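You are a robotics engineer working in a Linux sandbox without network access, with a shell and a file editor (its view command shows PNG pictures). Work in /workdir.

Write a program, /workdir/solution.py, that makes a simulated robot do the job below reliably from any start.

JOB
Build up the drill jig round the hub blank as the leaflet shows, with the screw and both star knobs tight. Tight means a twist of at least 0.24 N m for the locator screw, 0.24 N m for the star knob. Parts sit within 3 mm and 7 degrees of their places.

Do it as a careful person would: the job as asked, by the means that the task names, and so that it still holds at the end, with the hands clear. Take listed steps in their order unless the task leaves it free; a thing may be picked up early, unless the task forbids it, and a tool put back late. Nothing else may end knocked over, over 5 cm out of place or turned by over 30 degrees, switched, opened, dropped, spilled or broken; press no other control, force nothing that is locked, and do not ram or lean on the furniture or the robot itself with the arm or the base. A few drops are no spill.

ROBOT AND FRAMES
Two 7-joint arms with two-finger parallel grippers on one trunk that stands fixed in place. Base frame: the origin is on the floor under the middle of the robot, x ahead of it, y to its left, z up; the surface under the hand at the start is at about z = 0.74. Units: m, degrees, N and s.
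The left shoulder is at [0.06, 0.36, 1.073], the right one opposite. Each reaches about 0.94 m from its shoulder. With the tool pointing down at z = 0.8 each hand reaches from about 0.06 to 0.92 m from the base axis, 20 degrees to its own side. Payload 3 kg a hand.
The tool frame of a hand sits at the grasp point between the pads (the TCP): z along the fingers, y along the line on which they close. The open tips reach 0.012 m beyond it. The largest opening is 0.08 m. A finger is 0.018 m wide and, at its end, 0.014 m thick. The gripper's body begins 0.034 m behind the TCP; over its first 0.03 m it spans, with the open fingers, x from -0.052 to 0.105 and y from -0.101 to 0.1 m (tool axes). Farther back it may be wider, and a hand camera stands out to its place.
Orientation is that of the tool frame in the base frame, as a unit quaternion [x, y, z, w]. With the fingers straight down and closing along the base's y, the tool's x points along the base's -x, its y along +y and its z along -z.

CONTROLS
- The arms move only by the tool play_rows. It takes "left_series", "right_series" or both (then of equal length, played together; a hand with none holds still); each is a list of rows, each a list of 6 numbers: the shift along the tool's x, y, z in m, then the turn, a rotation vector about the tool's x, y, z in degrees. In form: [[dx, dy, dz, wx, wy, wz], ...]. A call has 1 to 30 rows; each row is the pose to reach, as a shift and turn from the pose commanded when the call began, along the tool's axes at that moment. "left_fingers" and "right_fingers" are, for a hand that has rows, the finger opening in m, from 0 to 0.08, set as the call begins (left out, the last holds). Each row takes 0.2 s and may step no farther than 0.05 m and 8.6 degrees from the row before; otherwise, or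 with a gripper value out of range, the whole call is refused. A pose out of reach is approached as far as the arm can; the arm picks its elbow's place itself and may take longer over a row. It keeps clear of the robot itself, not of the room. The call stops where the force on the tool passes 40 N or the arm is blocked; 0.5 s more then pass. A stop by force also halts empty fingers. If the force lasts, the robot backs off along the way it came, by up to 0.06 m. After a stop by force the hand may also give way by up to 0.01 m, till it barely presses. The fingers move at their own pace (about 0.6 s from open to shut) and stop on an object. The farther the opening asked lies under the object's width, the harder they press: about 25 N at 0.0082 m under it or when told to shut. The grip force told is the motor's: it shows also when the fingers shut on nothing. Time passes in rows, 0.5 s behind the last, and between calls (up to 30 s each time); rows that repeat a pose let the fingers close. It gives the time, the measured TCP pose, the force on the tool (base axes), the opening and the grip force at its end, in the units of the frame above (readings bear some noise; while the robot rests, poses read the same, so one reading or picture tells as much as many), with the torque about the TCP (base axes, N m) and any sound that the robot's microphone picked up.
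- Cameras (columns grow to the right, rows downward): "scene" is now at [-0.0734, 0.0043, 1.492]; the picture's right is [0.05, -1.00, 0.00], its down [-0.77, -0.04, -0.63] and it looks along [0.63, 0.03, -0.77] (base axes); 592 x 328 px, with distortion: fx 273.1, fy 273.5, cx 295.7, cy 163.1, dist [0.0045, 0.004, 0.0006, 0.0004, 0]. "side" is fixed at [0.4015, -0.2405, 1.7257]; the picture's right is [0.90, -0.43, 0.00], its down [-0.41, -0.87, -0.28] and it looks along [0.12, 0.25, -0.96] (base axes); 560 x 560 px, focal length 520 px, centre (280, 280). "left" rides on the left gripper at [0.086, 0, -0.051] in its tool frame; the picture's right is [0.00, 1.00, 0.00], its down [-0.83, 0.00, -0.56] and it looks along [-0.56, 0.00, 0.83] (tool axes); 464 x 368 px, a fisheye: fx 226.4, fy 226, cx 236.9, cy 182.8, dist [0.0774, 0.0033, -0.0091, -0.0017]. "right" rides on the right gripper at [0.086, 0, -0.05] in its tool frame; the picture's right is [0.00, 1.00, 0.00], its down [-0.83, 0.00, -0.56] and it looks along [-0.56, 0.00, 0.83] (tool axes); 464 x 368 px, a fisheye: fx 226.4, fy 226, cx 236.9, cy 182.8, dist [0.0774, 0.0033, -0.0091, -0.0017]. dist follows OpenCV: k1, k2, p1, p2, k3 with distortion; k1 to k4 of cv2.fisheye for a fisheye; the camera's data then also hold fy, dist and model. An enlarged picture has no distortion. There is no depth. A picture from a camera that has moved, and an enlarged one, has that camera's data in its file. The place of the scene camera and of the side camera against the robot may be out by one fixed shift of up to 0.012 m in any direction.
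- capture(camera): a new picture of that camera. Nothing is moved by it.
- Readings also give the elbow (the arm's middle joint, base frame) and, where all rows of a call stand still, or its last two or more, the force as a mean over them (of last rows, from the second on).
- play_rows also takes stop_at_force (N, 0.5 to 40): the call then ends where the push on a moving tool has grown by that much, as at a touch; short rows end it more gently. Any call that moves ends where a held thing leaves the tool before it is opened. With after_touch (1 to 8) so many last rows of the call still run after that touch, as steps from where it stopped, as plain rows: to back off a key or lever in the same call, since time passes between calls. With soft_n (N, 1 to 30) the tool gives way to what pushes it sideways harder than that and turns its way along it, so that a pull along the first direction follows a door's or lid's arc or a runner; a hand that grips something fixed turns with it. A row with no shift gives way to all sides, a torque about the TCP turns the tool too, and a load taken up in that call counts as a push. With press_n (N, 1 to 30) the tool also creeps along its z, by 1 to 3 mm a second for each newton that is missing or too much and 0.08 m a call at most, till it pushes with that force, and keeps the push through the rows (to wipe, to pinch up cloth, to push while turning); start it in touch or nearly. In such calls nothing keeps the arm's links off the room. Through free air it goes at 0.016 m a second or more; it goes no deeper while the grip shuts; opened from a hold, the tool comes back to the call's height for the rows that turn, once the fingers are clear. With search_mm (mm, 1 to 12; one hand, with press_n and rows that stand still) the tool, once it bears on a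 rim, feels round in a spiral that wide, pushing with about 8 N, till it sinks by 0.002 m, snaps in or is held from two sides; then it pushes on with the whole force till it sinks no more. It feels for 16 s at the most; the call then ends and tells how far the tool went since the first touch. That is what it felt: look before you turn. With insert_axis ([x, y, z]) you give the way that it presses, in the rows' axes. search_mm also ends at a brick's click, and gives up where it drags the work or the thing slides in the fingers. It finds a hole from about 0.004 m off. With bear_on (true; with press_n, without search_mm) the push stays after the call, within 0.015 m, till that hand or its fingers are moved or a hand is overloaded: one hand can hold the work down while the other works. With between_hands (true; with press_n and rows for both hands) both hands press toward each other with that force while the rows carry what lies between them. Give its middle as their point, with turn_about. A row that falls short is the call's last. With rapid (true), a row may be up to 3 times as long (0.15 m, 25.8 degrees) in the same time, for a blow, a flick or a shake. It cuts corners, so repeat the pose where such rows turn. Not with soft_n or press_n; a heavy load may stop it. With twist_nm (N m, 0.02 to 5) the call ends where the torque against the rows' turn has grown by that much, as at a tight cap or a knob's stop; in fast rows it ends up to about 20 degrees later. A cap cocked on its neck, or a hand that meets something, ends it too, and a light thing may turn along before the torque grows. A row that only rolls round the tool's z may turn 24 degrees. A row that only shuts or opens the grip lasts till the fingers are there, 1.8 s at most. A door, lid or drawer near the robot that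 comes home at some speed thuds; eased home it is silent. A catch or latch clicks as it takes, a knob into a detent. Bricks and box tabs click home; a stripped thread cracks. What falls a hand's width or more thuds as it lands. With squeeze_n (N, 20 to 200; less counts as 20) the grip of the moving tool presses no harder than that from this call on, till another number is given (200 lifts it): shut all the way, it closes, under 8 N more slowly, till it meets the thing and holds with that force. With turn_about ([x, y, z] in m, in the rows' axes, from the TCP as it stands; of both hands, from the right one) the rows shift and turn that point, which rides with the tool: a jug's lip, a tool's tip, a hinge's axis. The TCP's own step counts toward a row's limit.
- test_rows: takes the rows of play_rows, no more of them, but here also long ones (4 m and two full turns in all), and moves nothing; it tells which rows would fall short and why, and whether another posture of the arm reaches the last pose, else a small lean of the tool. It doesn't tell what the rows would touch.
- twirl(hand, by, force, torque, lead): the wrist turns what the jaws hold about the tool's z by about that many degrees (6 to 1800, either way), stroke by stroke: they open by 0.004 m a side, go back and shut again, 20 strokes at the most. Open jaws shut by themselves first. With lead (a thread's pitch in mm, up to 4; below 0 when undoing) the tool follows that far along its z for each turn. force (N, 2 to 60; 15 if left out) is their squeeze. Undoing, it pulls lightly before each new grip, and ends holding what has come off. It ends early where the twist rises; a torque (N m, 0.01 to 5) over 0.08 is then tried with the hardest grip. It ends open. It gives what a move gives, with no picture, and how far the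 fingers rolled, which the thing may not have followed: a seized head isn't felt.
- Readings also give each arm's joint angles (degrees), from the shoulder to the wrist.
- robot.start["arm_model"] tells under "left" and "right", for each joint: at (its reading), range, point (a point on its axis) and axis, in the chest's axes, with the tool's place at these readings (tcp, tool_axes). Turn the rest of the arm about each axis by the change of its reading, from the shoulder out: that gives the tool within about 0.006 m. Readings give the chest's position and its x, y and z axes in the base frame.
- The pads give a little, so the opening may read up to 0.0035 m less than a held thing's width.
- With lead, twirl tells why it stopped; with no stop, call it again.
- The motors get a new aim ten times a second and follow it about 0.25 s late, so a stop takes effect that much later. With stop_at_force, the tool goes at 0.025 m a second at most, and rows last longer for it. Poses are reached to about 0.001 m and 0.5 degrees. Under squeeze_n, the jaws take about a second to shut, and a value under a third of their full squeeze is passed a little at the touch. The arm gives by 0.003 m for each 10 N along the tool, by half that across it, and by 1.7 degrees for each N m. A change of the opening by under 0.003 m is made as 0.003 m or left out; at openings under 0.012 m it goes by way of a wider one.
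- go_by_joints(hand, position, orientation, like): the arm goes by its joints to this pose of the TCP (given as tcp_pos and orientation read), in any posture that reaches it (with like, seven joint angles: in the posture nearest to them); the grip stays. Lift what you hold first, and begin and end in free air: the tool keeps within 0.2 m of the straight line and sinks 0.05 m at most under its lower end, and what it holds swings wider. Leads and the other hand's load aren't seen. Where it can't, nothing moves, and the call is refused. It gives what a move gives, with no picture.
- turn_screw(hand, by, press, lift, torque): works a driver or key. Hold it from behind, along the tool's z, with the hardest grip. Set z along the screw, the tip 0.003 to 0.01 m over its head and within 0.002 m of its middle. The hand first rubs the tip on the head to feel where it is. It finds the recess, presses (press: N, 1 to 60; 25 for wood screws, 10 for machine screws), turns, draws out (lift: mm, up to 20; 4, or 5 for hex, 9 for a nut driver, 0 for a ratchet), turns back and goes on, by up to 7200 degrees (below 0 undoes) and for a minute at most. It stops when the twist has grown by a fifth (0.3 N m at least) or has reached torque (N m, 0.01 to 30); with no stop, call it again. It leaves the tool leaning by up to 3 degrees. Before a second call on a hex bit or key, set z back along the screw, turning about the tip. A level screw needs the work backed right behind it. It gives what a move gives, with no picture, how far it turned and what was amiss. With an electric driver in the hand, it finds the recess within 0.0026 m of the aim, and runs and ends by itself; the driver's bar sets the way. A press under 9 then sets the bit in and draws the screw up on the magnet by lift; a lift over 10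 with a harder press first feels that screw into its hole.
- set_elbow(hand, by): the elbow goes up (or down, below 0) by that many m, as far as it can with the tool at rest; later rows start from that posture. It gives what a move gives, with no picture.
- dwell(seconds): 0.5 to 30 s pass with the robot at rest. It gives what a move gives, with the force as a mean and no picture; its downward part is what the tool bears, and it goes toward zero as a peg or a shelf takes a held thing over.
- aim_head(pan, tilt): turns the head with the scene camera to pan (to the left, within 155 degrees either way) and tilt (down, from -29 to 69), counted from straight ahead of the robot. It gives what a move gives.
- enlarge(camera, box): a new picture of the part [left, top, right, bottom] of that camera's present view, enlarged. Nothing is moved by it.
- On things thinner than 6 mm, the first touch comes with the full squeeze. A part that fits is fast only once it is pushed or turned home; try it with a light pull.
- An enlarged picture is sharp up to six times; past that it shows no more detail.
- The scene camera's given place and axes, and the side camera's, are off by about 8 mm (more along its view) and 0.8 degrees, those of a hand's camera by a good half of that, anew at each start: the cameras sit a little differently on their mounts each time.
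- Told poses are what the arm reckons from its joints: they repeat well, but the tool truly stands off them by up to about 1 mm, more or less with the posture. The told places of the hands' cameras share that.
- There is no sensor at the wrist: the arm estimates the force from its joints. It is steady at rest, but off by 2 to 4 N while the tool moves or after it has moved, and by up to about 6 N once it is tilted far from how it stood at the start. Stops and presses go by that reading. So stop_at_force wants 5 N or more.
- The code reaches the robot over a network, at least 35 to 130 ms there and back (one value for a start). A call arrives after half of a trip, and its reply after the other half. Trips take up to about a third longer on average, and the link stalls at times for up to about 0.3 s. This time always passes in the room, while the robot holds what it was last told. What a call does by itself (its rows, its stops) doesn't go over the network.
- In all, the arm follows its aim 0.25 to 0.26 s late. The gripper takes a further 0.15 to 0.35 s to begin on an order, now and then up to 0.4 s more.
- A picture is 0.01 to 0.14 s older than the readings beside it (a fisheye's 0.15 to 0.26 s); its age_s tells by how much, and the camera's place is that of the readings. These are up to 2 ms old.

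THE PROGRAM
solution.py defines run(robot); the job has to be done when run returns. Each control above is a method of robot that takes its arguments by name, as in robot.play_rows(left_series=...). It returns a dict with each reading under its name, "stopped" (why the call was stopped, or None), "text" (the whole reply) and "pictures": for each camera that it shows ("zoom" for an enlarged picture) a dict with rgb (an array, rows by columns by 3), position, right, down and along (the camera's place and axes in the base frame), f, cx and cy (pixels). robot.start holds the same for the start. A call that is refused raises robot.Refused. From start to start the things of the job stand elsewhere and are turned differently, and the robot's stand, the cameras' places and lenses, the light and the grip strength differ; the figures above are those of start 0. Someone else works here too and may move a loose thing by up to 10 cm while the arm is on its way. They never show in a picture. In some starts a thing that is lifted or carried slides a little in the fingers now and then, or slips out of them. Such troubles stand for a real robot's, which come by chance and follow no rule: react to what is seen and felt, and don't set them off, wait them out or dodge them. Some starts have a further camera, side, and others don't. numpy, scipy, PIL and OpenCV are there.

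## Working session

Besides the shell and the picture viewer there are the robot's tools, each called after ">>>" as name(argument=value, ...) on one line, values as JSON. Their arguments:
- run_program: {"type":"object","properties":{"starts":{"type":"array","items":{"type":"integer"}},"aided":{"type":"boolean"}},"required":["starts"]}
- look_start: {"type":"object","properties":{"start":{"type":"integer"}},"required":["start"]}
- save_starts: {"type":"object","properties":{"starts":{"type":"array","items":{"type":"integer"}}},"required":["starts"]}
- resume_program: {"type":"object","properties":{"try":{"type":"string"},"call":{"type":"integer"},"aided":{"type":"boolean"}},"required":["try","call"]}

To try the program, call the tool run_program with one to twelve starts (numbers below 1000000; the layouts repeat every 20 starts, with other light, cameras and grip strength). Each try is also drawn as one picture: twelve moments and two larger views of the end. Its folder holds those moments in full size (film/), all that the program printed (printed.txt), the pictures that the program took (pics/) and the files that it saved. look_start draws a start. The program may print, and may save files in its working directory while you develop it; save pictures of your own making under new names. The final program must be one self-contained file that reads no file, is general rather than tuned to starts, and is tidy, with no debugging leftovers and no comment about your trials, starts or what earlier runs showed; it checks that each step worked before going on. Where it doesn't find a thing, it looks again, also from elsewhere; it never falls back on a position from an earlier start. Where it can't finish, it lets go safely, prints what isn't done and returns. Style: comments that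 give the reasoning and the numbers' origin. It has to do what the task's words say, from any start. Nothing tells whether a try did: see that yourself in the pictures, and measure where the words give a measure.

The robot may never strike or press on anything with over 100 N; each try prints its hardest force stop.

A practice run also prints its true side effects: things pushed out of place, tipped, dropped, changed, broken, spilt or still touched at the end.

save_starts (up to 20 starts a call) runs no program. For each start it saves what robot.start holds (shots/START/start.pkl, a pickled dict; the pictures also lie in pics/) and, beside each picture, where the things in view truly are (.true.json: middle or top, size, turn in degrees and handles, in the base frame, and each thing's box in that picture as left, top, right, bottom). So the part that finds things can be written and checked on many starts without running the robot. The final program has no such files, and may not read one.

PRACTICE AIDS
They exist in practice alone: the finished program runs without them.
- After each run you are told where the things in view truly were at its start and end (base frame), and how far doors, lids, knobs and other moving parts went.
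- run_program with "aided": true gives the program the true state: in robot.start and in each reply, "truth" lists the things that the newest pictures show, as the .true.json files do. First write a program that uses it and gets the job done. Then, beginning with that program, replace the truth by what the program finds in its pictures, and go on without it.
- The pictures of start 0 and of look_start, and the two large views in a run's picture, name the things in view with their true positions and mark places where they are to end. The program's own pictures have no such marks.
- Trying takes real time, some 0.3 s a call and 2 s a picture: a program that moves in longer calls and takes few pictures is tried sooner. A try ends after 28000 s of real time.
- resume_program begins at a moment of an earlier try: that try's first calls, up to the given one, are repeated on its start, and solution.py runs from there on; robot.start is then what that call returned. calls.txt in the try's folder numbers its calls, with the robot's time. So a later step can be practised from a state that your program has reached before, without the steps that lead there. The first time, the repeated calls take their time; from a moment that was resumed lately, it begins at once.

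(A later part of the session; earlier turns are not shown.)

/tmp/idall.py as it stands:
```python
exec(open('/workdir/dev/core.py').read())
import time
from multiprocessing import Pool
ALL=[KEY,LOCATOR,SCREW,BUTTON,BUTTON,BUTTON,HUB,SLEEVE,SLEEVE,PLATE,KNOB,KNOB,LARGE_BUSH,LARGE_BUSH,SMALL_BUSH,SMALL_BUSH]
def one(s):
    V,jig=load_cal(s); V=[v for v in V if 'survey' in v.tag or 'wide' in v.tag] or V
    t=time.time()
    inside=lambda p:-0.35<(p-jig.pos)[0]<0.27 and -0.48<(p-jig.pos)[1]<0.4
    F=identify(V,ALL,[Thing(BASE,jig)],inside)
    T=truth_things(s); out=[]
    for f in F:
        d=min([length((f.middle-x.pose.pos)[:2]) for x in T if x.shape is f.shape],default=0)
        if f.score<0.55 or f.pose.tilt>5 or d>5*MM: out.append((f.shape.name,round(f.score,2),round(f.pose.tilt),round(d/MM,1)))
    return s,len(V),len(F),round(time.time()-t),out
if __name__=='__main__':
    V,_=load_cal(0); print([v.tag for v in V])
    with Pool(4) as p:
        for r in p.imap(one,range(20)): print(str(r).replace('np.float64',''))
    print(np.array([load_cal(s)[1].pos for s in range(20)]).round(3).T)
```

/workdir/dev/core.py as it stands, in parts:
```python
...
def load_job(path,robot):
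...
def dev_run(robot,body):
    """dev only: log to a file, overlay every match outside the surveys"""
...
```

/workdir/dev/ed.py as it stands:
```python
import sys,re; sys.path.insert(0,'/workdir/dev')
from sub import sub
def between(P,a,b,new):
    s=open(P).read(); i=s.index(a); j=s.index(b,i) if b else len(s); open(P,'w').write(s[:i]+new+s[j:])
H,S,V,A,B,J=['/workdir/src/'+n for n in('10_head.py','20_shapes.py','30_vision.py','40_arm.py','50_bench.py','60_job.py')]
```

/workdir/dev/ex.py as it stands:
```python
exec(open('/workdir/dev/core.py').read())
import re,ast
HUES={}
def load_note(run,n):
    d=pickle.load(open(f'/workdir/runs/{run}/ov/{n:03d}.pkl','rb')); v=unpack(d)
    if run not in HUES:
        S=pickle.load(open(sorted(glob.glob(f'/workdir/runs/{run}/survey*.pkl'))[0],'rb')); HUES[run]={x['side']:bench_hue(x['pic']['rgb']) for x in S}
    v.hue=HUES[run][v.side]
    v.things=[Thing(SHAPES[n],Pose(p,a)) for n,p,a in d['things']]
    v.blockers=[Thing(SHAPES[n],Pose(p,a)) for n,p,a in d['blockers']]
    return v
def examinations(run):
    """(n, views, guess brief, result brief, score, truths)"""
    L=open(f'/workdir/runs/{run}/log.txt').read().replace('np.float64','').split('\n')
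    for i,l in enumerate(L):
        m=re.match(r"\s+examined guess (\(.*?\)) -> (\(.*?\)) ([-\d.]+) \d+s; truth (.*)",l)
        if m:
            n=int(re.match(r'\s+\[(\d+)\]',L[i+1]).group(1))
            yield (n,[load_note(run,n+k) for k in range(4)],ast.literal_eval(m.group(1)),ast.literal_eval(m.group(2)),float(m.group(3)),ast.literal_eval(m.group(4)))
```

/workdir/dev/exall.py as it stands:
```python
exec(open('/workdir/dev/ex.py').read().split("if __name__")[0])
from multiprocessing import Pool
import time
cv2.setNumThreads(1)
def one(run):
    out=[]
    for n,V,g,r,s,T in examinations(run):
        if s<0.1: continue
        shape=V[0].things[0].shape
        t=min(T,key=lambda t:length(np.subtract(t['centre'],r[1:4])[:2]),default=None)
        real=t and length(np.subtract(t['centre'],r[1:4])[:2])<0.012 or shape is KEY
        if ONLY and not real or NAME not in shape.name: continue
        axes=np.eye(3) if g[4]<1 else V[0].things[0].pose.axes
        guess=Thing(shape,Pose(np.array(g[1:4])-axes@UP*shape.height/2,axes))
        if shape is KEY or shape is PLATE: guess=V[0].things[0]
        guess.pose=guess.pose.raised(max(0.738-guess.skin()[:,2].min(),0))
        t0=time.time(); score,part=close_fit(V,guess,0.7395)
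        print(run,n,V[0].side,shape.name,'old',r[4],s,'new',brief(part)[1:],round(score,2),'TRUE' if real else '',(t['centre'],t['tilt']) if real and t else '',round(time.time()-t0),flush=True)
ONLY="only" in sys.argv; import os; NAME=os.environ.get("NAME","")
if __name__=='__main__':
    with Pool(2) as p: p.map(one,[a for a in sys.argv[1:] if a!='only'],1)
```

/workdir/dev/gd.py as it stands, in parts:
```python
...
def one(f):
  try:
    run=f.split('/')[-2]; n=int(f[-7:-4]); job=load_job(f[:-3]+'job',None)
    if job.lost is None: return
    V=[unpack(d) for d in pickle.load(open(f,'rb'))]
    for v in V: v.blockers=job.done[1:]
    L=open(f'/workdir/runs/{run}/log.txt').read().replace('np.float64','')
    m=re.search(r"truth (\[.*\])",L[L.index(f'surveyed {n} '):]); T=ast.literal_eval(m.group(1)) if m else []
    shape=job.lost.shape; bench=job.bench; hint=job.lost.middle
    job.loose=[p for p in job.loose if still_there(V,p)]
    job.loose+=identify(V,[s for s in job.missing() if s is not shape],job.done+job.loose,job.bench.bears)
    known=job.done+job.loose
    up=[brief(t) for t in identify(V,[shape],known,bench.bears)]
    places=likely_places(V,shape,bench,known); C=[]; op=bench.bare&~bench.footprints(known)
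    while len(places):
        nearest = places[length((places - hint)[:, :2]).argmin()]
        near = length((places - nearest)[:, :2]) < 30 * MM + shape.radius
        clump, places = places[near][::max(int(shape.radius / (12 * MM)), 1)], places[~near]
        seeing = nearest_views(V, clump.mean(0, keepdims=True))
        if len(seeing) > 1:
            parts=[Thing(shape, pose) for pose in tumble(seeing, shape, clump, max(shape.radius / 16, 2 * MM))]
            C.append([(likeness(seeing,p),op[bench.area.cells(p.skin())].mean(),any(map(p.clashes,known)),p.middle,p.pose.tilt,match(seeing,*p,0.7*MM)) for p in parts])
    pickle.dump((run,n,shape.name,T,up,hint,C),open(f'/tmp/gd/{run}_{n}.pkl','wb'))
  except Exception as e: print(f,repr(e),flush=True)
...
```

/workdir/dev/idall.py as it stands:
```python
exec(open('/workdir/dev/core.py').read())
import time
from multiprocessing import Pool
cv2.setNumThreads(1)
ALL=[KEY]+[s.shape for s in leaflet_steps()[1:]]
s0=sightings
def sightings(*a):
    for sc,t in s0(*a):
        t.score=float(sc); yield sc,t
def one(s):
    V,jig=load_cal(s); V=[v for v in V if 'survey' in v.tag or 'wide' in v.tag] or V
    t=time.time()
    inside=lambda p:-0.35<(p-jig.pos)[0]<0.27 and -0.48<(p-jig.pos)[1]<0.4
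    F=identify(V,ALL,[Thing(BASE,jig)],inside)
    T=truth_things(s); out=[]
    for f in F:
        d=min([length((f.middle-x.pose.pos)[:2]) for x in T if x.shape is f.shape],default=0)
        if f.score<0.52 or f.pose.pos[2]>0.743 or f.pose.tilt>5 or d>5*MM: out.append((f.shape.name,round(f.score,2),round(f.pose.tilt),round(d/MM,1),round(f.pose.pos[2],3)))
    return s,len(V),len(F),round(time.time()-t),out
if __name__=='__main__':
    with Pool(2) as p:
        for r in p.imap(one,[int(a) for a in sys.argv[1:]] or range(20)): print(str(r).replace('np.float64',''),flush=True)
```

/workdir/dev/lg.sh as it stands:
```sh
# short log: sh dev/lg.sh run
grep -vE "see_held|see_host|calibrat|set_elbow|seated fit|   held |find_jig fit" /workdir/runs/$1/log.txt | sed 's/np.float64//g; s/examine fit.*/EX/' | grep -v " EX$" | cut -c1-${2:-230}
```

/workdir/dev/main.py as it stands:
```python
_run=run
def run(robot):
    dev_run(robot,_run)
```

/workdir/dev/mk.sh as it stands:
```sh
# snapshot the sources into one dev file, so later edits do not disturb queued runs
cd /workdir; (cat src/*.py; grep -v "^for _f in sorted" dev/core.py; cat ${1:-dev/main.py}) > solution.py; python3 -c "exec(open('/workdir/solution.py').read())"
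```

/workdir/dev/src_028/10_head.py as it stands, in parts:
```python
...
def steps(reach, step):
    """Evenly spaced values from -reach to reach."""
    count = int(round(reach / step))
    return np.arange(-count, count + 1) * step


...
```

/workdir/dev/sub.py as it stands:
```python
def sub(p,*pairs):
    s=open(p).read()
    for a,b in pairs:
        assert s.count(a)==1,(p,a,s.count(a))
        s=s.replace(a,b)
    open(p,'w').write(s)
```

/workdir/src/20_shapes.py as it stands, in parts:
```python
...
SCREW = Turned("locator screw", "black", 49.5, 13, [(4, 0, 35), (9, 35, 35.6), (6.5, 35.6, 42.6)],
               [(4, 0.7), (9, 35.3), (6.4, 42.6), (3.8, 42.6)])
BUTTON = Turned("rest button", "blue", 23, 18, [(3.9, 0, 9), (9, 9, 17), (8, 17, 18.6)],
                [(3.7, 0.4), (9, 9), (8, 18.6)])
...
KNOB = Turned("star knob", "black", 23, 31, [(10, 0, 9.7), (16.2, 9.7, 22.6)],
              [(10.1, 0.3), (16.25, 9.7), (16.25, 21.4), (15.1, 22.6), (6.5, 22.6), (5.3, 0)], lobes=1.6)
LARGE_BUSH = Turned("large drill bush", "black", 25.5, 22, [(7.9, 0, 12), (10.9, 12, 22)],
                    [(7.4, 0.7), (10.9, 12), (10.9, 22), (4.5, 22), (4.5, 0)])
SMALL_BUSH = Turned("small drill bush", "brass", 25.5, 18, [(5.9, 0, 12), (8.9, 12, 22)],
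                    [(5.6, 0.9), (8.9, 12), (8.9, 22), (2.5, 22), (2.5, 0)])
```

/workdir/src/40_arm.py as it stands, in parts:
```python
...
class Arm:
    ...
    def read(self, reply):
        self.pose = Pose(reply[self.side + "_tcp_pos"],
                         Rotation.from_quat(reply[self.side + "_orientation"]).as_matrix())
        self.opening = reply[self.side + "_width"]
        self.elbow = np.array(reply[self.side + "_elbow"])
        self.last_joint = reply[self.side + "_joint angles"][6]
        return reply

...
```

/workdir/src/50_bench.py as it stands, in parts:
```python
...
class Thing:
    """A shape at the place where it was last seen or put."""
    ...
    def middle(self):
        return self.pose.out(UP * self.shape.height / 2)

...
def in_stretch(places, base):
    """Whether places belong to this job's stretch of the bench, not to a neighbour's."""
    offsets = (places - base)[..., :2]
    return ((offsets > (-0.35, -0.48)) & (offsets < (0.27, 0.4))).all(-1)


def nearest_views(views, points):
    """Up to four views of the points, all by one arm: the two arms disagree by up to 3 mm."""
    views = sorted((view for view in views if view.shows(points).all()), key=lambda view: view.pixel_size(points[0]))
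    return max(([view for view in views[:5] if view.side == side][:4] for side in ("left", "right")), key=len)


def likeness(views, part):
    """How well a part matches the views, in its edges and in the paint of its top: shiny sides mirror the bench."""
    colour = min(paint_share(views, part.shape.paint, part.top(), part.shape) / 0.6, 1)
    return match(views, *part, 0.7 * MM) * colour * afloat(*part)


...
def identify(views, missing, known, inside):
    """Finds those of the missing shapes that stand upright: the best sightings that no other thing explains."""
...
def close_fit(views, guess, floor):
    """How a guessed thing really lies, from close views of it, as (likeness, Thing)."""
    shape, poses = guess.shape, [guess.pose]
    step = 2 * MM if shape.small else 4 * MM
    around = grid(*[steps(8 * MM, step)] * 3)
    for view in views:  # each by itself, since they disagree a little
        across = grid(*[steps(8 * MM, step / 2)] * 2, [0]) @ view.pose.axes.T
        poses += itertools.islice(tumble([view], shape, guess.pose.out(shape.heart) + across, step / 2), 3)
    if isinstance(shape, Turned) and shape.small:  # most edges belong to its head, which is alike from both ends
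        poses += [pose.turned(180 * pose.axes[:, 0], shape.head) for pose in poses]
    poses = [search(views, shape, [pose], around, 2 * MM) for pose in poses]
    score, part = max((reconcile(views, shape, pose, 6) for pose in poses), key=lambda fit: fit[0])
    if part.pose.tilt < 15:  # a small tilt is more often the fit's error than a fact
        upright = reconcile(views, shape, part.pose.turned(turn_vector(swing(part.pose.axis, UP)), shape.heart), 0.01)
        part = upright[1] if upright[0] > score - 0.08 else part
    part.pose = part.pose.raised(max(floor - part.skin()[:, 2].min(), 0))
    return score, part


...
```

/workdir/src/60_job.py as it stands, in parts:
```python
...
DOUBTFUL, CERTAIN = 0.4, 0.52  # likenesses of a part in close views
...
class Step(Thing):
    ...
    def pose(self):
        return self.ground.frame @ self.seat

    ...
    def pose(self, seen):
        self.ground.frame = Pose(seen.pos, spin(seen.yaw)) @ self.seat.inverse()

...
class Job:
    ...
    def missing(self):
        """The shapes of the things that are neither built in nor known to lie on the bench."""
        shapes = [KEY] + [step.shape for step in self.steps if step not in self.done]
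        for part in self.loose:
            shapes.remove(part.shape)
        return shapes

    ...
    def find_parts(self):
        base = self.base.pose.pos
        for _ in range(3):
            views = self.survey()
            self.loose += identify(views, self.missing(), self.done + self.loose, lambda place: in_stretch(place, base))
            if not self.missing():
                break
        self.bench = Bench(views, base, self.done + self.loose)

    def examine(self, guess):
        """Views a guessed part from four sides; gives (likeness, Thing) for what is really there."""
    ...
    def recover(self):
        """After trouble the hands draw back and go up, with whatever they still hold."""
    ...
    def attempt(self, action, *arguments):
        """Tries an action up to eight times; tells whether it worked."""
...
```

```bash
cd /workdir; sed -e 's/if f.score<0.52 or.*out.append/if f.shape is BUTTON or f.score<0.45: out.append/' dev/idall.py > /tmp/id2.py; time python3 /tmp/id2.py
```

```text
(0, 12, 16, 30, [('rest button', 0.75, 0, (0.5), (0.739)), ('rest button', 0.72, 0, (0.3), (0.739)), ('rest button', 0.68, 0, (0.9), (0.741))])
(1, 12, 16, 30, [('rest button', 0.78, 0, (0.9), (0.741)), ('rest button', 0.77, 0, (0.9), (0.741)), ('rest button', 0.63, 0, (1.3), (0.739))])
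(2, 12, 16, 30, [('rest button', 0.81, 0, (0.7), (0.74)), ('rest button', 0.79, 0, (0.3), (0.74)), ('rest button', 0.68, 0, (0.9), (0.74))])
(3, 12, 16, 30, [('rest button', 0.6, 0, (3.2), (0.739)), ('rest button', 0.59, 0, (3.2), (0.738)), ('rest button', 0.58, 0, (4.2), (0.74)), ('spacer sleeve', 0.43, 0, (4.2), (0.737)), ('centre locator', 0.41, 0, (4.6), (0.739))])
(4, 12, 15, 25, [('rest button', 0.71, 0, (1.0), (0.739)), ('rest button', 0.67, 0, (0.7), (0.741)), ('rest button', 0.66, 0, (1.4), (0.739))])
(5, 12, 16, 28, [('rest button', 0.74, 0, (1.4), (0.741)), ('rest button', 0.7, 0, (3.2), (0.74)), ('rest button', 0.7, 0, (2.2), (0.739)), ('small drill bush', 0.38, 0, (1.6), (0.738))])
(6, 12, 16, 22, [('hex key', 0.42, 0, 0.0, (0.738)), ('rest button', 0.81, 0, (1.8), (0.741)), ('rest button', 0.7, 0, (1.4), (0.739)), ('rest button', 0.68, 0, (1.4), (0.739))])
(7, 12, 16, 24, [('rest button', 0.75, 0, (1.7), (0.741)), ('rest button', 0.68, 0, (0.9), (0.739)), ('rest button', 0.59, 0, (2.0), (0.739))])
(8, 12, 16, 22, [('rest button', 0.8, 0, (0.5), (0.74)), ('rest button', 0.78, 0, (0.8), (0.74)), ('rest button', 0.65, 0, (0.9), (0.739)), ('small drill bush', 0.43, 0, (0.4), (0.739))])
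(9, 12, 16, 24, [('rest button', 0.72, 0, (0.8), (0.738)), ('rest button', 0.67, 0, (1.2), (0.739)), ('rest button', 0.66, 0, (1.1), (0.74))])
(10, 12, 16, 31, [('rest button', 0.75, 0, (0.7), (0.739)), ('rest button', 0.74, 0, (1.0), (0.74)), ('rest button', 0.73, 0, (1.7), (0.739))])
(11, 12, 16, 32, [('rest button', 0.79, 0, (0.6), (0.74)), ('rest button', 0.71, 0, (0.9), (0.738)), ('rest button', 0.69, 0, (1.2), (0.739))])
(12, 12, 16, 27, [('hex key', 0.36, 0, 0.0, (0.74)), ('rest button', 0.81, 0, (0.4), (0.745)), ('rest button', 0.68, 0, (0.6), (0.741)), ('rest button', 0.4, 0, (3.1), (0.737))])
(13, 12, 16, 28, [('rest button', 0.72, 0, (0.8), (0.738)), ('rest button', 0.67, 0, (1.6), (0.74)), ('rest button', 0.66, 0, (1.1), (0.74))])
(14, 12, 16, 28, [('rest button', 0.83, 0, (0.7), (0.741)), ('rest button', 0.73, 0, (0.7), (0.74)), ('rest button', 0.65, 0, (0.6), (0.739))])
(15, 12, 16, 28, [('rest button', 0.67, 0, (2.5), (0.741)), ('rest button', 0.63, 0, (1.0), (0.739)), ('rest button', 0.57, 0, (0.6), (0.741))])
(16, 12, 16, 28, [('rest button', 0.76, 0, (0.4), (0.74)), ('rest button', 0.69, 0, (0.9), (0.74)), ('rest button', 0.68, 0, (1.1), (0.739))])
(17, 12, 16, 30, [('rest button', 0.77, 0, (0.6), (0.74)), ('rest button', 0.72, 0, (2.0), (0.739)), ('rest button', 0.69, 0, (1.8), (0.739))])
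(18, 12, 16, 25, [('hex key', 0.42, 0, 0.0, (0.74)), ('rest button', 0.72, 0, (0.9), (0.74)), ('rest button', 0.6, 0, (0.4), (0.739)), ('rest button', 0.56, 0, (1.1), (0.739))])
(19, 12, 16, 26, [('rest button', 0.82, 0, (1.2), (0.741)), ('rest button', 0.78, 0, (0.7), (0.741)), ('rest button', 0.69, 0, (0.8), (0.74))])
real	4m43.021s
user	9m5.251s
sys	0m2.738s
```

```bash
cd /workdir; cat > /tmp/e1.py <<'EOF'
exec(open('/workdir/dev/ed.py').read())
sub(B,
('''    if isinstance(shape, Turned) and shape.small:  # most edges belong to its head, which is alike from both ends
''','''    if shape in (BUTTON, SMALL_BUSH, LARGE_BUSH, KNOB):  # most edges are its head's, which is alike from both ends
'''))
sub(J,
('''            self.loose += identify(views, self.missing(), self.done + self.loose, lambda place: in_stretch(place, base))
''','''            for part in identify(views, self.missing(), self.done + self.loose, lambda place: in_stretch(place, base)):
                # From afar, a button that has toppled off its thin peg looks much like one that stands.
                if part.shape is BUTTON and likeness(nearest_views(views, part.middle[None]), part) < CERTAIN:
                    part = self.examine(part)[1]
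                self.loose.append(part)
'''))
EOF
python3 /tmp/e1.py; python3 dev/lint.py | tail -3; cat dev/inject.py | head -50; ls dev/x*.py; cat dev/x8.py; (NAME= timeout 500 python3 dev/exall.py only 024_start805 024_start815 024_start817 021_start607 2>&1 | sed 's/np.float64//g' | cut -c1-200)
```

```text
unknown attrs ['Refused', '_replace', 'play_rows', 'set_elbow', 'setter', 'start', 'turn_screw', 'twirl', 'x']
never used []
long lines [] lines 1958
PLAN={}   # dev only: shape name -> list of rows of the carry at which the fingers open (None: no drop)
def arm_injector(job,robot):
    c0=Job.carry
    def carry(j,arm,goal):
        todo=PLAN.get(arm.held.shape.name)
        if not todo or sys._getframe(1).f_code.co_name!='line_up': return c0(j,arm,goal)
        row=todo.pop(0)
        if row is None: return c0(j,arm,goal)
        def move(first,rows,goal,**k):
            del arm.go
            n=max(1,min(len(rows)-2,int(row*len(rows))))
            arm.move(first,rows[:n],stride=20*MM)
            name=arm.held.shape.name
            arm.go(rows[n:n+3],fingers=arm.held.shape.opening+4*MM,rest=3)
            print('   INJECTED drop of',name,'at',arm.pose.pos,'row',n,'of',len(rows))
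            arm.go(arm.aim.raised(0.06)); arm.set_fingers(0)
            rep=robot.capture(camera=arm.side)
            print('   truth',[t for t in rep.get('truth',[]) if t['name']==name])
            raise Trouble('injected drop of the '+name)
        arm.go=move
        return c0(j,arm,goal)
    Job.carry=carry
def seed_of(robot): return int(abs(robot.start['left_tcp_pos'][0]*1e4+robot.start['right_tcp_pos'][1]*1e6))%100003
dev/x1.py
dev/x2.py
dev/x3.py
dev/x4.py
dev/x5.py
dev/x6.py
dev/x7.py
dev/x8.py
def body(robot):
    job=load_job('/workdir/runs/025_start905/state/291.pkl',robot); arm=job.arms[0]; arm.aim=arm.pose
    def pic(tag):
        v=arm.look(arm.pose.pos-UP*0.012,0.075); note(tag,[v],[],0); print(tag,arm.pose.pos,arm.opening,arm.force,arm.joints)
    pic('before')
    for k in range(4):
        arm.work(robot.twirl,by=180 if k==0 else 150,force=20,torque=TIGHT,lead=1.5); pic(f'after{k}')
def run(robot): dev_run(robot,body)
024_start805 37 left centre locator old 90 0.47 new (0.505, 0.006, 0.751, 90) 0.44 TRUE ([0.505, 0.006, 0.752], 90) 10
024_start815 17 left centre locator old 0 0.41 new (0.585, 0.01, 0.771, 0) 0.78 TRUE ([0.585, 0.01, 0.77], 0) 10
024_start805 144 left hub blank old 0 0.74 new (0.652, 0.152, 0.754, 0) 0.74 TRUE ([0.65, 0.153, 0.754], 0) 10
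024_start815 21 left centre locator old 179 0.16 new (0.585, 0.009, 0.77, 0) 0.78 TRUE ([0.585, 0.01, 0.77], 0) 10
024_start805 177 right spacer sleeve old 91 0.56 new (0.584, -0.124, 0.764, 91) 0.56 TRUE ([0.585, -0.124, 0.764], 89) 8
024_start805 229 left star knob old 179 0.72 new (0.688, 0.192, 0.752, 180) 0.73 TRUE ([0.687, 0.193, 0.751], 180) 16
024_start815 76 left hex key old 119 0.64 new (0.746, 0.1, 0.775, 119) 0.64 TRUE  31
024_start805 283 right large drill bush old 90 0.43 new (0.563, -0.009, 0.752, 90) 0.44 TRUE ([0.564, -0.009, 0.751], 90) 11
024_start805 349 left small drill bush old 0 0.84 new (0.496, 0.133, 0.751, 0) 0.84 TRUE ([0.495, 0.134, 0.751], 0) 12
024_start817 23 left centre locator old 0 0.36 new (0.582, 0.071, 0.773, 0) 0.69 TRUE ([0.582, 0.07, 0.773], 0) 10
024_start815 83 left hex key old 110 0.62 new (0.748, 0.104, 0.768, 110) 0.64 TRUE  32
024_start817 27 left centre locator old 0 0.34 new (0.583, 0.07, 0.773, 0) 0.69 TRUE ([0.582, 0.07, 0.773], 0) 10
024_start817 51 left centre locator old 0 0.34 new (0.582, 0.071, 0.773, 0) 0.69 TRUE ([0.582, 0.07, 0.773], 0) 10
024_start817 55 left centre locator old 0 0.6 new (0.582, 0.071, 0.773, 0) 0.68 TRUE ([0.582, 0.07, 0.773], 0) 10
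024_start815 89 left hex key old 109 0.67 new (0.749, 0.105, 0.766, 109) 0.67 TRUE  32
024_start817 90 right hex key old 92 0.67 new (0.627, -0.025, 0.764, 93) 0.71 TRUE  33
024_start815 96 left hex key old 91 0.69 new (0.738, 0.099, 0.751, 91) 0.71 TRUE  33
024_start817 101 right hex key old 86 0.76 new (0.597, -0.307, 0.749, 86) 0.78 TRUE  33
024_start815 103 left hex key old 93 0.67 new (0.738, 0.098, 0.753, 91) 0.59 TRUE  32
021_start607 24 left centre locator old 0 0.44 new (0.633, 0.064, 0.753, 0) 0.64 TRUE ([0.632, 0.065, 0.753], 0) 10
021_start607 28 left centre locator old 0 0.48 new (0.633, 0.064, 0.753, 0) 0.64 TRUE ([0.632, 0.065, 0.753], 0) 9
021_start607 51 left centre locator old 0 0.3 new (0.545, 0.012, 0.773, 0) 0.72 TRUE ([0.545, 0.012, 0.773], 0) 10
021_start607 55 left centre locator old 0 0.66 new (0.546, 0.011, 0.771, 0) 0.73 TRUE ([0.545, 0.012, 0.773], 0) 10
024_start815 114 right hex key old 89 0.67 new (0.393, -0.295, 0.748, 90) 0.65 TRUE  32
021_start607 80 left locator screw old 0 0.62 new (0.537, 0.037, 0.78, 0) 0.79 TRUE ([0.536, 0.037, 0.781], 0) 8
024_start815 223 right spacer sleeve old 90 0.51 new (0.766, -0.037, 0.751, 90) 0.51 TRUE ([0.766, -0.036, 0.751], 90) 7
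024_start815 291 right spacer sleeve old 90 0.53 new (0.765, -0.036, 0.752, 90) 0.53 TRUE ([0.766, -0.036, 0.751], 90) 7
024_start815 309 right spacer sleeve old 91 0.53 new (0.765, -0.036, 0.751, 91) 0.54 TRUE ([0.766, -0.036, 0.751], 90) 7
024_start815 319 right spacer sleeve old 90 0.46 new (0.415, -0.001, 0.752, 90) 0.48 TRUE ([0.415, 0.0, 0.751], 90) 7
021_start607 98 right hex key old 8 0.57 new (0.313, -0.196, 0.796, 0) 0.57 TRUE  30
024_start815 385 right large drill bush old 0 0.76 new (0.578, -0.266, 0.751, 0) 0.76 TRUE ([0.578, -0.265, 0.751], 0) 11
024_start815 420 left small drill bush old 89 0.58 new (0.717, 0.072, 0.75, 89) 0.57 TRUE ([0.717, 0.073, 0.749], 90) 11
024_start815 450 left small drill bush old 91 0.58 new (0.416, 0.138, 0.749, 91) 0.58 TRUE ([0.415, 0.139, 0.749], 90) 11
021_start607 105 right hex key old 91 0.67 new (0.424, -0.122, 0.758, 91) 0.67 TRUE  31
024_start815 460 right small drill bush old 180 0.85 new (0.511, -0.058, 0.752, 180) 0.86 TRUE ([0.511, -0.057, 0.751], 180) 11
021_start607 144 left rest button old 178 0.8 new (0.343, 0.032, 0.749, 179) 0.8 TRUE ([0.342, 0.033, 0.749], 180) 10
021_start607 179 left rest button old 22 0.38 new (0.395, 0.012, 0.749, 91) 0.56 TRUE ([0.394, 0.013, 0.749], 90) 10
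021_start607 208 left rest button old 26 0.37 new (0.395, 0.012, 0.749, 90) 0.58 TRUE ([0.394, 0.013, 0.749], 90) 10
021_start607 233 left rest button old 91 0.55 new (0.394, 0.013, 0.748, 88) 0.58 TRUE ([0.394, 0.013, 0.749], 90) 10
021_start607 237 left rest button old 89 0.52 new (0.394, 0.012, 0.748, 88) 0.58 TRUE ([0.394, 0.013, 0.749], 90) 10
021_start607 313 right spacer sleeve old 0 0.73 new (0.516, -0.08, 0.782, 0) 0.74 TRUE ([0.517, -0.079, 0.781], 0) 8
021_start607 338 left bush plate old 25 0.93 new (0.456, 0.06, 0.778, 25) 0.93 TRUE ([0.455, 0.061, 0.778], 24) 45
```

```bash
cd /workdir; ls runs/028_start908/state; grep "^==" runs/028_start908/log.txt | cut -c1-60 | head; cat > dev/x9.py <<'EOF'
def body(robot):
    job=load_job(sorted(glob.glob('/workdir/runs/028_start908/state/*.pkl'))[4],robot); arm=job.arms[0]
    step=job.steps[len(job.done)]; print(step.shape.name)
    for a in job.arms: a.aim=a.pose
    job.loose=[p for p in job.loose if p.shape is not SCREW]; job.lost=Thing(*step); arm.ajar=0.023
    job.recover(); print(arm.pose.pos,arm.joints)
    job.recover(); print(arm.pose.pos,arm.joints)
    job.attempt(job.fit,step)
def run(robot): dev_run(robot,body)
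EOF
sh dev/mk.sh dev/x9.py
```

```text
000.pkl
030.pkl
057.pkl
072.pkl
094.pkl
149.pkl
173.pkl
197.pkl
== find_jig call 0 t 0 [ 31.  11.   6. 103.  -1.  66.  38.] 
== find_parts call 30 t 52.2 [  1.  26.  43. 109. -22.  54. 
== make_room call 57 t 82.2 [ -7. -42. -18. 158. -13.  63. -
== fit centre locator call 72 t 136.7 [ -7. -42. -18. 158. -
== fit locator screw call 94 t 166.0 [ -7. -42. -18. 158. -1
== leave call 149 t 481.2 [ -21.   80.   75.  104.  -84.   7
== leave call 173 t 499.1 [ -21.   80.   75.  104.  -84.   7
== leave call 197 t 517.0 [ -21.   80.   75.  104.  -84.   7
```

>>> resume_program(try="028_start908", call=119)

```text
start 908: the program ran to its end; ended at 470 s after 53 calls; force stops 1, the hardest at 40 N; side effects: none; picture: runs/029_start908/film.png
truly, at the start (base frame, m): jig base middle [0.535, -0.04, 0.783], turned -90.0 degrees; centre locator middle [0.638, -0.05, 0.753], turned -9.0 degrees; rest button middle [0.646, -0.101, 0.749], turned 172.0 degrees; rest button middle [0.43, -0.319, 0.749], turned -87.0 degrees; rest button middle [0.385, -0.108, 0.749], turned 95.0 degrees; hub blank middle [0.556, 0.134, 0.754], turned -100.0 degrees; bush plate middle [0.335, 0.11, 0.759], turned -84.0 degrees; spacer sleeve middle [0.277, -0.093, 0.761], turned -113.0 degrees; spacer sleeve middle [0.308, -0.019, 0.761], turned 109.0 degrees; large drill bush middle [0.577, -0.312, 0.751], turned -141.0 degrees; large drill bush middle [0.628, 0.024, 0.751], turned -81.0 degrees; small drill bush middle [0.475, 0.098, 0.751], turned -124.0 degrees; small drill bush middle [0.455, -0.354, 0.751], turned -173.0 degrees; locator screw middle [0.66, 0.069, 0.761], turned -179.0 degrees; star knob middle [0.407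, -0.025, 0.751], turned 163.0 degrees; star knob middle [0.335, -0.148, 0.751], turned -51.0 degrees
truly, at the end (base frame, m): jig base middle [0.535, -0.04, 0.783], turned -90.0 degrees; centre locator middle [0.535, -0.04, 0.77], turned 42.0 degrees; rest button middle [0.646, -0.101, 0.749], turned 172.0 degrees; rest button middle [0.43, -0.319, 0.749], turned -87.0 degrees; rest button middle [0.385, -0.108, 0.749], turned 95.0 degrees; hub blank middle [0.556, 0.134, 0.754], turned -100.0 degrees; bush plate middle [0.335, 0.11, 0.759], turned -84.0 degrees; spacer sleeve middle [0.277, -0.093, 0.761], turned -113.0 degrees; spacer sleeve middle [0.308, -0.019, 0.761], turned 109.0 degrees; large drill bush middle [0.577, -0.312, 0.751], turned -141.0 degrees; large drill bush middle [0.366, -0.33, 0.751], turned -50.0 degrees; small drill bush middle [0.475, 0.098, 0.751], turned -124.0 degrees; small drill bush middle [0.455, -0.354, 0.751], turned -173.0 degrees; locator screw middle [0.535, -0.04, 0.77], turned 157.0 degrees; star knob middle [0.407, -0.025, 0.751], turned 163.0 degrees; star knob middle [0.335, -0.148, 0.751], turned -51.0 degrees
```

```bash
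cd /workdir; sh dev/lg.sh 029_start908 300; sed -n '117,135p' runs/029_start908/calls.txt
```

```text
locator screw
   >> play_rows 378.5 None | left hand out of reach, approached as far as the arm can: row 1 (row 1: joint 7 at its end (1 is at the shoulder); short by 0.004 m and 0.0 degrees) / left joints allow a turn about the tool's z of: [0.0, -360.0] / stops so far: 1, the hardest at 40 N
[ 0.5313 -0.0411  0.9853] [  30.   17.   12.  109.   -4.   54. -128.]
[ 0.532  -0.041   1.0097] [  29.   16.   12.  107.   -4.   58. -128.]
== fit locator screw call 6 t 386.4 [  29.   16.   12.  107.   -4.   58. -128.] [-26. -40.  -0. 159.  -0.  61. -26.]
   surveyed 0 lost ('locator s', 0.535, -0.04, 0.771, 0) real 65
   identified 0 of 1 []
   examined guess ('locator s', 0.535, -0.04, 0.771, 0) -> ('locator s', 0.535, -0.04, 0.771, 0) 0.80 8s; truth []
   identified 0 of 0 []
   take right ('locator s', 0.535, -0.04, 0.771, 0) hand [ 0.  0.  0. 77.] tool [ 0.   0.  49.5] holdtilt 180 width 13.0 handicap 0.0
   [4] close_in fit 0.58 [([0.5347, -0.0395, 0.7501], (-2.8))]
   [5] close_in fit 0.51 [([0.5346, -0.0403, 0.7501], (-2.8))]
   [6] close_in fit 0.48 [([0.5351, -0.0387, 0.749], (-2.8))]
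   seized [-0.0503  0.     49.4773] 179.9 0.0109
   twirl from right [  8.  33.  25. 120. -26.  31. -25.] -2
   >> twirl 467.2 the twist at the wrist rose to the torque asked for | stops so far: 1, the hardest at 40 N / fingers rolled: 2.0 / strokes: 2 / stopped: the twist at the wrist rose to the torque asked for
      now at [ 0.535  -0.0395  0.7994] [ 10.  33.  23. 121. -24.  31. -16.]
   turned to [ 0.2213 -0.4113  0.8431] [ 10.  33.  23. 121. -24.  31. -16.]
   seated True [-0.2  0.4  0.4]
117 323.3 s twirl
118 324.2 s play_rows
119 377.7 s twirl
120 378.5 s play_rows
121 380.2 s play_rows
122 382.3 s set_elbow
123 384.1 s play_rows
124 385.6 s play_rows
125 386.4 s play_rows
126 390.8 s play_rows
127 392.3 s play_rows
128 392.4 s enlarge
129 394.3 s play_rows
130 394.4 s enlarge
131 396.1 s play_rows
132 396.2 s enlarge
133 398.2 s play_rows
134 398.3 s enlarge
135 400.0 s play_rows
```

```bash
cd /workdir; sh dev/mk.sh; cp -r src dev/src_030
```

```text
(no output)
```

>>> run_program(starts=[913,914,1008,1012])

```text
start 913: the program ran to its end; ended at 1178 s after 490 calls; force stops 0; side effects: none; picture: runs/030_start913/film.png
truly, at the start (base frame, m): jig base middle [0.535, 0.06, 0.783], turned -90.0 degrees; centre locator middle [0.457, 0.204, 0.753], turned 107.0 degrees; rest button middle [0.52, -0.274, 0.749], turned -155.0 degrees; rest button middle [0.518, -0.225, 0.749], turned 151.0 degrees; rest button middle [0.416, 0.125, 0.749], turned 157.0 degrees; hub blank middle [0.612, 0.226, 0.754], turned 2.0 degrees; bush plate middle [0.318, 0.256, 0.759], turned -125.0 degrees; spacer sleeve middle [0.563, -0.2, 0.761], turned 154.0 degrees; spacer sleeve middle [0.293, -0.1, 0.761], turned -94.0 degrees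; large drill bush middle [0.646, 0.009, 0.751], turned -66.0 degrees; large drill bush middle [0.642, -0.046, 0.751], turned 163.0 degrees; small drill bush middle [0.37, -0.083, 0.751], turned 165.0 degrees; small drill bush middle [0.435, -0.034, 0.751], turned -70.0 degrees; locator screw middle [0.412, 0.041, 0.761], turned 97.0 degrees; star knob middle [0.314, 0.082, 0.751], turned -172.0 degrees; star knob middle [0.666, -0.174, 0.751], turned 156.0 degrees
truly, at the end (base frame, m): jig base middle [0.533, 0.059, 0.783], turned -91.0 degrees; centre locator middle [0.534, 0.059, 0.77], turned 66.0 degrees; rest button middle [0.515, 0.028, 0.76], turned -156.0 degrees; rest button middle [0.516, 0.09, 0.76], turned -179.0 degrees; rest button middle [0.57, 0.058, 0.76], turned -124.0 degrees; hub blank middle [0.534, 0.059, 0.784], turned -19.0 degrees; bush plate middle [0.534, 0.058, 0.82], turned 89.0 degrees; spacer sleeve middle [0.535, 0.131, 0.781], turned -177.0 degrees; spacer sleeve middle [0.532, -0.013, 0.781], turned -116.0 degrees; large drill bush middle [0.51, 0.084, 0.814], turned 3.0 degrees; large drill bush middle [0.558, 0.033, 0.814], turned 83.0 degrees; small drill bush middle [0.559, 0.082, 0.814], turned 144.0 degrees; small drill bush middle [0.508, 0.034, 0.814], turned -57.0 degrees; locator screw middle [0.533, 0.059, 0.77], turned -149.0 degrees; star knob middle [0.535, 0.131, 0.825], turned -72.0 degrees; star knob middle [0.532, -0.013, 0.825], turned -101.0 degrees
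The jig is built.

start 914: the program ran to its end; ended at 1535 s after 622 calls; force stops 1, the hardest at 40 N; side effects: none; picture: runs/030_start914/film.png
truly, at the start (base frame, m): jig base middle [0.535, -0.04, 0.783], turned -90.0 degrees; centre locator middle [0.318, -0.135, 0.753], turned -36.0 degrees; rest button middle [0.612, 0.085, 0.749], turned 135.0 degrees; rest button middle [0.479, -0.298, 0.749], turned 64.0 degrees; rest button middle [0.597, -0.318, 0.749], turned -52.0 degrees; hub blank middle [0.567, 0.204, 0.754], turned -62.0 degrees; bush plate middle [0.347, 0.113, 0.759], turned -91.0 degrees; spacer sleeve middle [0.441, 0.094, 0.761], turned 65.0 degrees; spacer sleeve middle [0.408, -0.127, 0.761], turned 174.0 degrees; large drill bush middle [0.41, -0.321, 0.751], turned 119.0 degrees; large drill bush middle [0.268, -0.161, 0.751], turned 28.0 degrees; small drill bush middle [0.638, 0.015, 0.751], turned -115.0 degrees; small drill bush middle [0.28, -0.068, 0.751], turned 162.0 degrees; locator screw middle [0.419, -0.016, 0.761], turned 178.0 degrees; star knob middle [0.355, -0.016, 0.751], turned -38.0 degrees; star knob middle [0.535, -0.355, 0.751], turned -111.0 degrees
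truly, at the end (base frame, m): jig base middle [0.534, -0.04, 0.783], turned -90.0 degrees; centre locator middle [0.534, -0.04, 0.77], turned 15.0 degrees; rest button middle [0.516, -0.071, 0.76], turned 146.0 degrees; rest button middle [0.516, -0.009, 0.76], turned 114.0 degrees; rest button middle [0.57, -0.039, 0.76], turned 78.0 degrees; hub blank middle [0.534, -0.04, 0.784], turned -92.0 degrees; bush plate middle [0.534, -0.04, 0.82], turned 90.0 degrees; spacer sleeve middle [0.534, 0.033, 0.781], turned 65.0 degrees; spacer sleeve middle [0.534, -0.112, 0.781], turned -176.0 degrees; large drill bush middle [0.559, -0.064, 0.814], turned 149.0 degrees; large drill bush middle [0.51, -0.016, 0.814], turned 49.0 degrees; small drill bush middle [0.51, -0.065, 0.814], turned -135.0 degrees; small drill bush middle [0.559, -0.015, 0.814], turned 142.0 degrees; locator screw middle [0.534, -0.04, 0.77], turned -145.0 degrees; star knob middle [0.534, 0.032, 0.825], turned 41.0 degrees; star knob middle [0.534, -0.112, 0.825], turned -51.0 degrees
Setback: the left arm was stopped: stopped in row 12 (left hand): the held thing left the tool; the commanded pose is now the measured one.
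Setback: the hex key is not where it was.
Setback: the hex key has slipped out of the fingers.
Setback: the key's block is not where it was.
Setback: the small drill bush does not go into its place.
The jig is built.

start 1008: the program ran to its end; ended at 1159 s after 470 calls; force stops 1, the hardest at 40 N; side effects: none; picture: runs/030_start1008/film.png
truly, at the start (base frame, m): jig base middle [0.535, -0.04, 0.783], turned -90.0 degrees; centre locator middle [0.638, -0.05, 0.753], turned -9.0 degrees; rest button middle [0.646, -0.101, 0.749], turned 172.0 degrees; rest button middle [0.43, -0.319, 0.749], turned -87.0 degrees; rest button middle [0.385, -0.108, 0.749], turned 95.0 degrees; hub blank middle [0.556, 0.134, 0.754], turned -100.0 degrees; bush plate middle [0.335, 0.11, 0.759], turned -84.0 degrees; spacer sleeve middle [0.277, -0.093, 0.761], turned -113.0 degrees; spacer sleeve middle [0.308, -0.019, 0.761], turned 109.0 degrees; large drill bush middle [0.577, -0.312, 0.751], turned -141.0 degrees; large drill bush middle [0.628, 0.024, 0.751], turned -81.0 degrees; small drill bush middle [0.475, 0.098, 0.751], turned -124.0 degrees; small drill bush middle [0.455, -0.354, 0.751], turned -173.0 degrees; locator screw middle [0.66, 0.069, 0.761], turned -179.0 degrees; star knob middle [0.407, -0.025, 0.751], turned 163.0 degrees; star knob middle [0.335, -0.148, 0.751], turned -51.0 degrees
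truly, at the end (base frame, m): jig base middle [0.534, -0.039, 0.783], turned -90.0 degrees; centre locator middle [0.534, -0.039, 0.77], turned 41.0 degrees; rest button middle [0.517, -0.071, 0.76], turned -99.0 degrees; rest button middle [0.517, -0.008, 0.76], turned 104.0 degrees; rest button middle [0.571, -0.039, 0.76], turned -165.0 degrees; hub blank middle [0.535, -0.039, 0.784], turned -110.0 degrees; bush plate middle [0.535, -0.04, 0.82], turned 90.0 degrees; spacer sleeve middle [0.535, 0.033, 0.781], turned -83.0 degrees; spacer sleeve middle [0.535, -0.111, 0.781], turned 79.0 degrees; large drill bush middle [0.51, -0.016, 0.814], turned -84.0 degrees; large drill bush middle [0.559, -0.065, 0.814], turned 8.0 degrees; small drill bush middle [0.559, -0.015, 0.814], turned -143.0 degrees; small drill bush middle [0.51, -0.064, 0.814], turned -147.0 degrees; locator screw middle [0.534, -0.039, 0.77], turned 117.0 degrees; star knob middle [0.535, -0.111, 0.825], turned 150.0 degrees; star knob middle [0.534, 0.033, 0.825], turned 23.0 degrees
The jig is built.

start 1012: the program ran to its end; ended at 1361 s after 573 calls; force stops 0; side effects: none; picture: runs/030_start1012/film.png
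truly, at the start (base frame, m): jig base middle [0.685, -0.04, 0.783], turned -90.0 degrees; centre locator middle [0.615, 0.094, 0.753], turned -1.0 degrees; rest button middle [0.724, -0.245, 0.755], turned -141.0 degrees; rest button middle [0.776, -0.191, 0.749], turned -78.0 degrees; rest button middle [0.761, -0.37, 0.749], turned 115.0 degrees; hub blank middle [0.725, 0.157, 0.754], turned 35.0 degrees; bush plate middle [0.505, 0.137, 0.759], turned -85.0 degrees; spacer sleeve middle [0.569, -0.139, 0.761], turned 26.0 degrees; spacer sleeve middle [0.711, -0.363, 0.761], turned -135.0 degrees; large drill bush middle [0.778, -0.323, 0.751], turned -129.0 degrees; large drill bush middle [0.514, -0.333, 0.751], turned -130.0 degrees; small drill bush middle [0.787, -0.06, 0.751], turned -127.0 degrees; small drill bush middle [0.514, -0.134, 0.751], turned 27.0 degrees; locator screw middle [0.453, -0.08, 0.761], turned 50.0 degrees; star knob middle [0.573, -0.018, 0.751], turned -118.0 degrees; star knob middle [0.459, 0.009, 0.751], turned -105.0 degrees
truly, at the end (base frame, m): jig base middle [0.684, -0.039, 0.783], turned -90.0 degrees; centre locator middle [0.683, -0.039, 0.77], turned 9.0 degrees; rest button middle [0.665, -0.009, 0.76], turned 99.0 degrees; rest button middle [0.666, -0.071, 0.76], turned -159.0 degrees; rest button middle [0.72, -0.039, 0.76], turned 78.0 degrees; hub blank middle [0.684, -0.04, 0.784], turned 16.0 degrees; bush plate middle [0.684, -0.039, 0.82], turned -90.0 degrees; spacer sleeve middle [0.683, 0.033, 0.781], turned 36.0 degrees; spacer sleeve middle [0.684, -0.111, 0.781], turned -117.0 degrees; large drill bush middle [0.708, -0.063, 0.814], turned -69.0 degrees; large drill bush middle [0.659, -0.015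, 0.814], turned -70.0 degrees; small drill bush middle [0.708, -0.014, 0.814], turned -64.0 degrees; small drill bush middle [0.659, -0.064, 0.814], turned 27.0 degrees; locator screw middle [0.684, -0.039, 0.77], turned 178.0 degrees; star knob middle [0.684, -0.111, 0.825], turned 2.0 degrees; star knob middle [0.683, 0.033, 0.825], turned -34.0 degrees
Setback: the left arm was stopped: stopped in row 7 (left hand): the held thing left the tool; the commanded pose is now the measured one.
Setback: the spacer sleeve is not where it was.
The jig is built.
```

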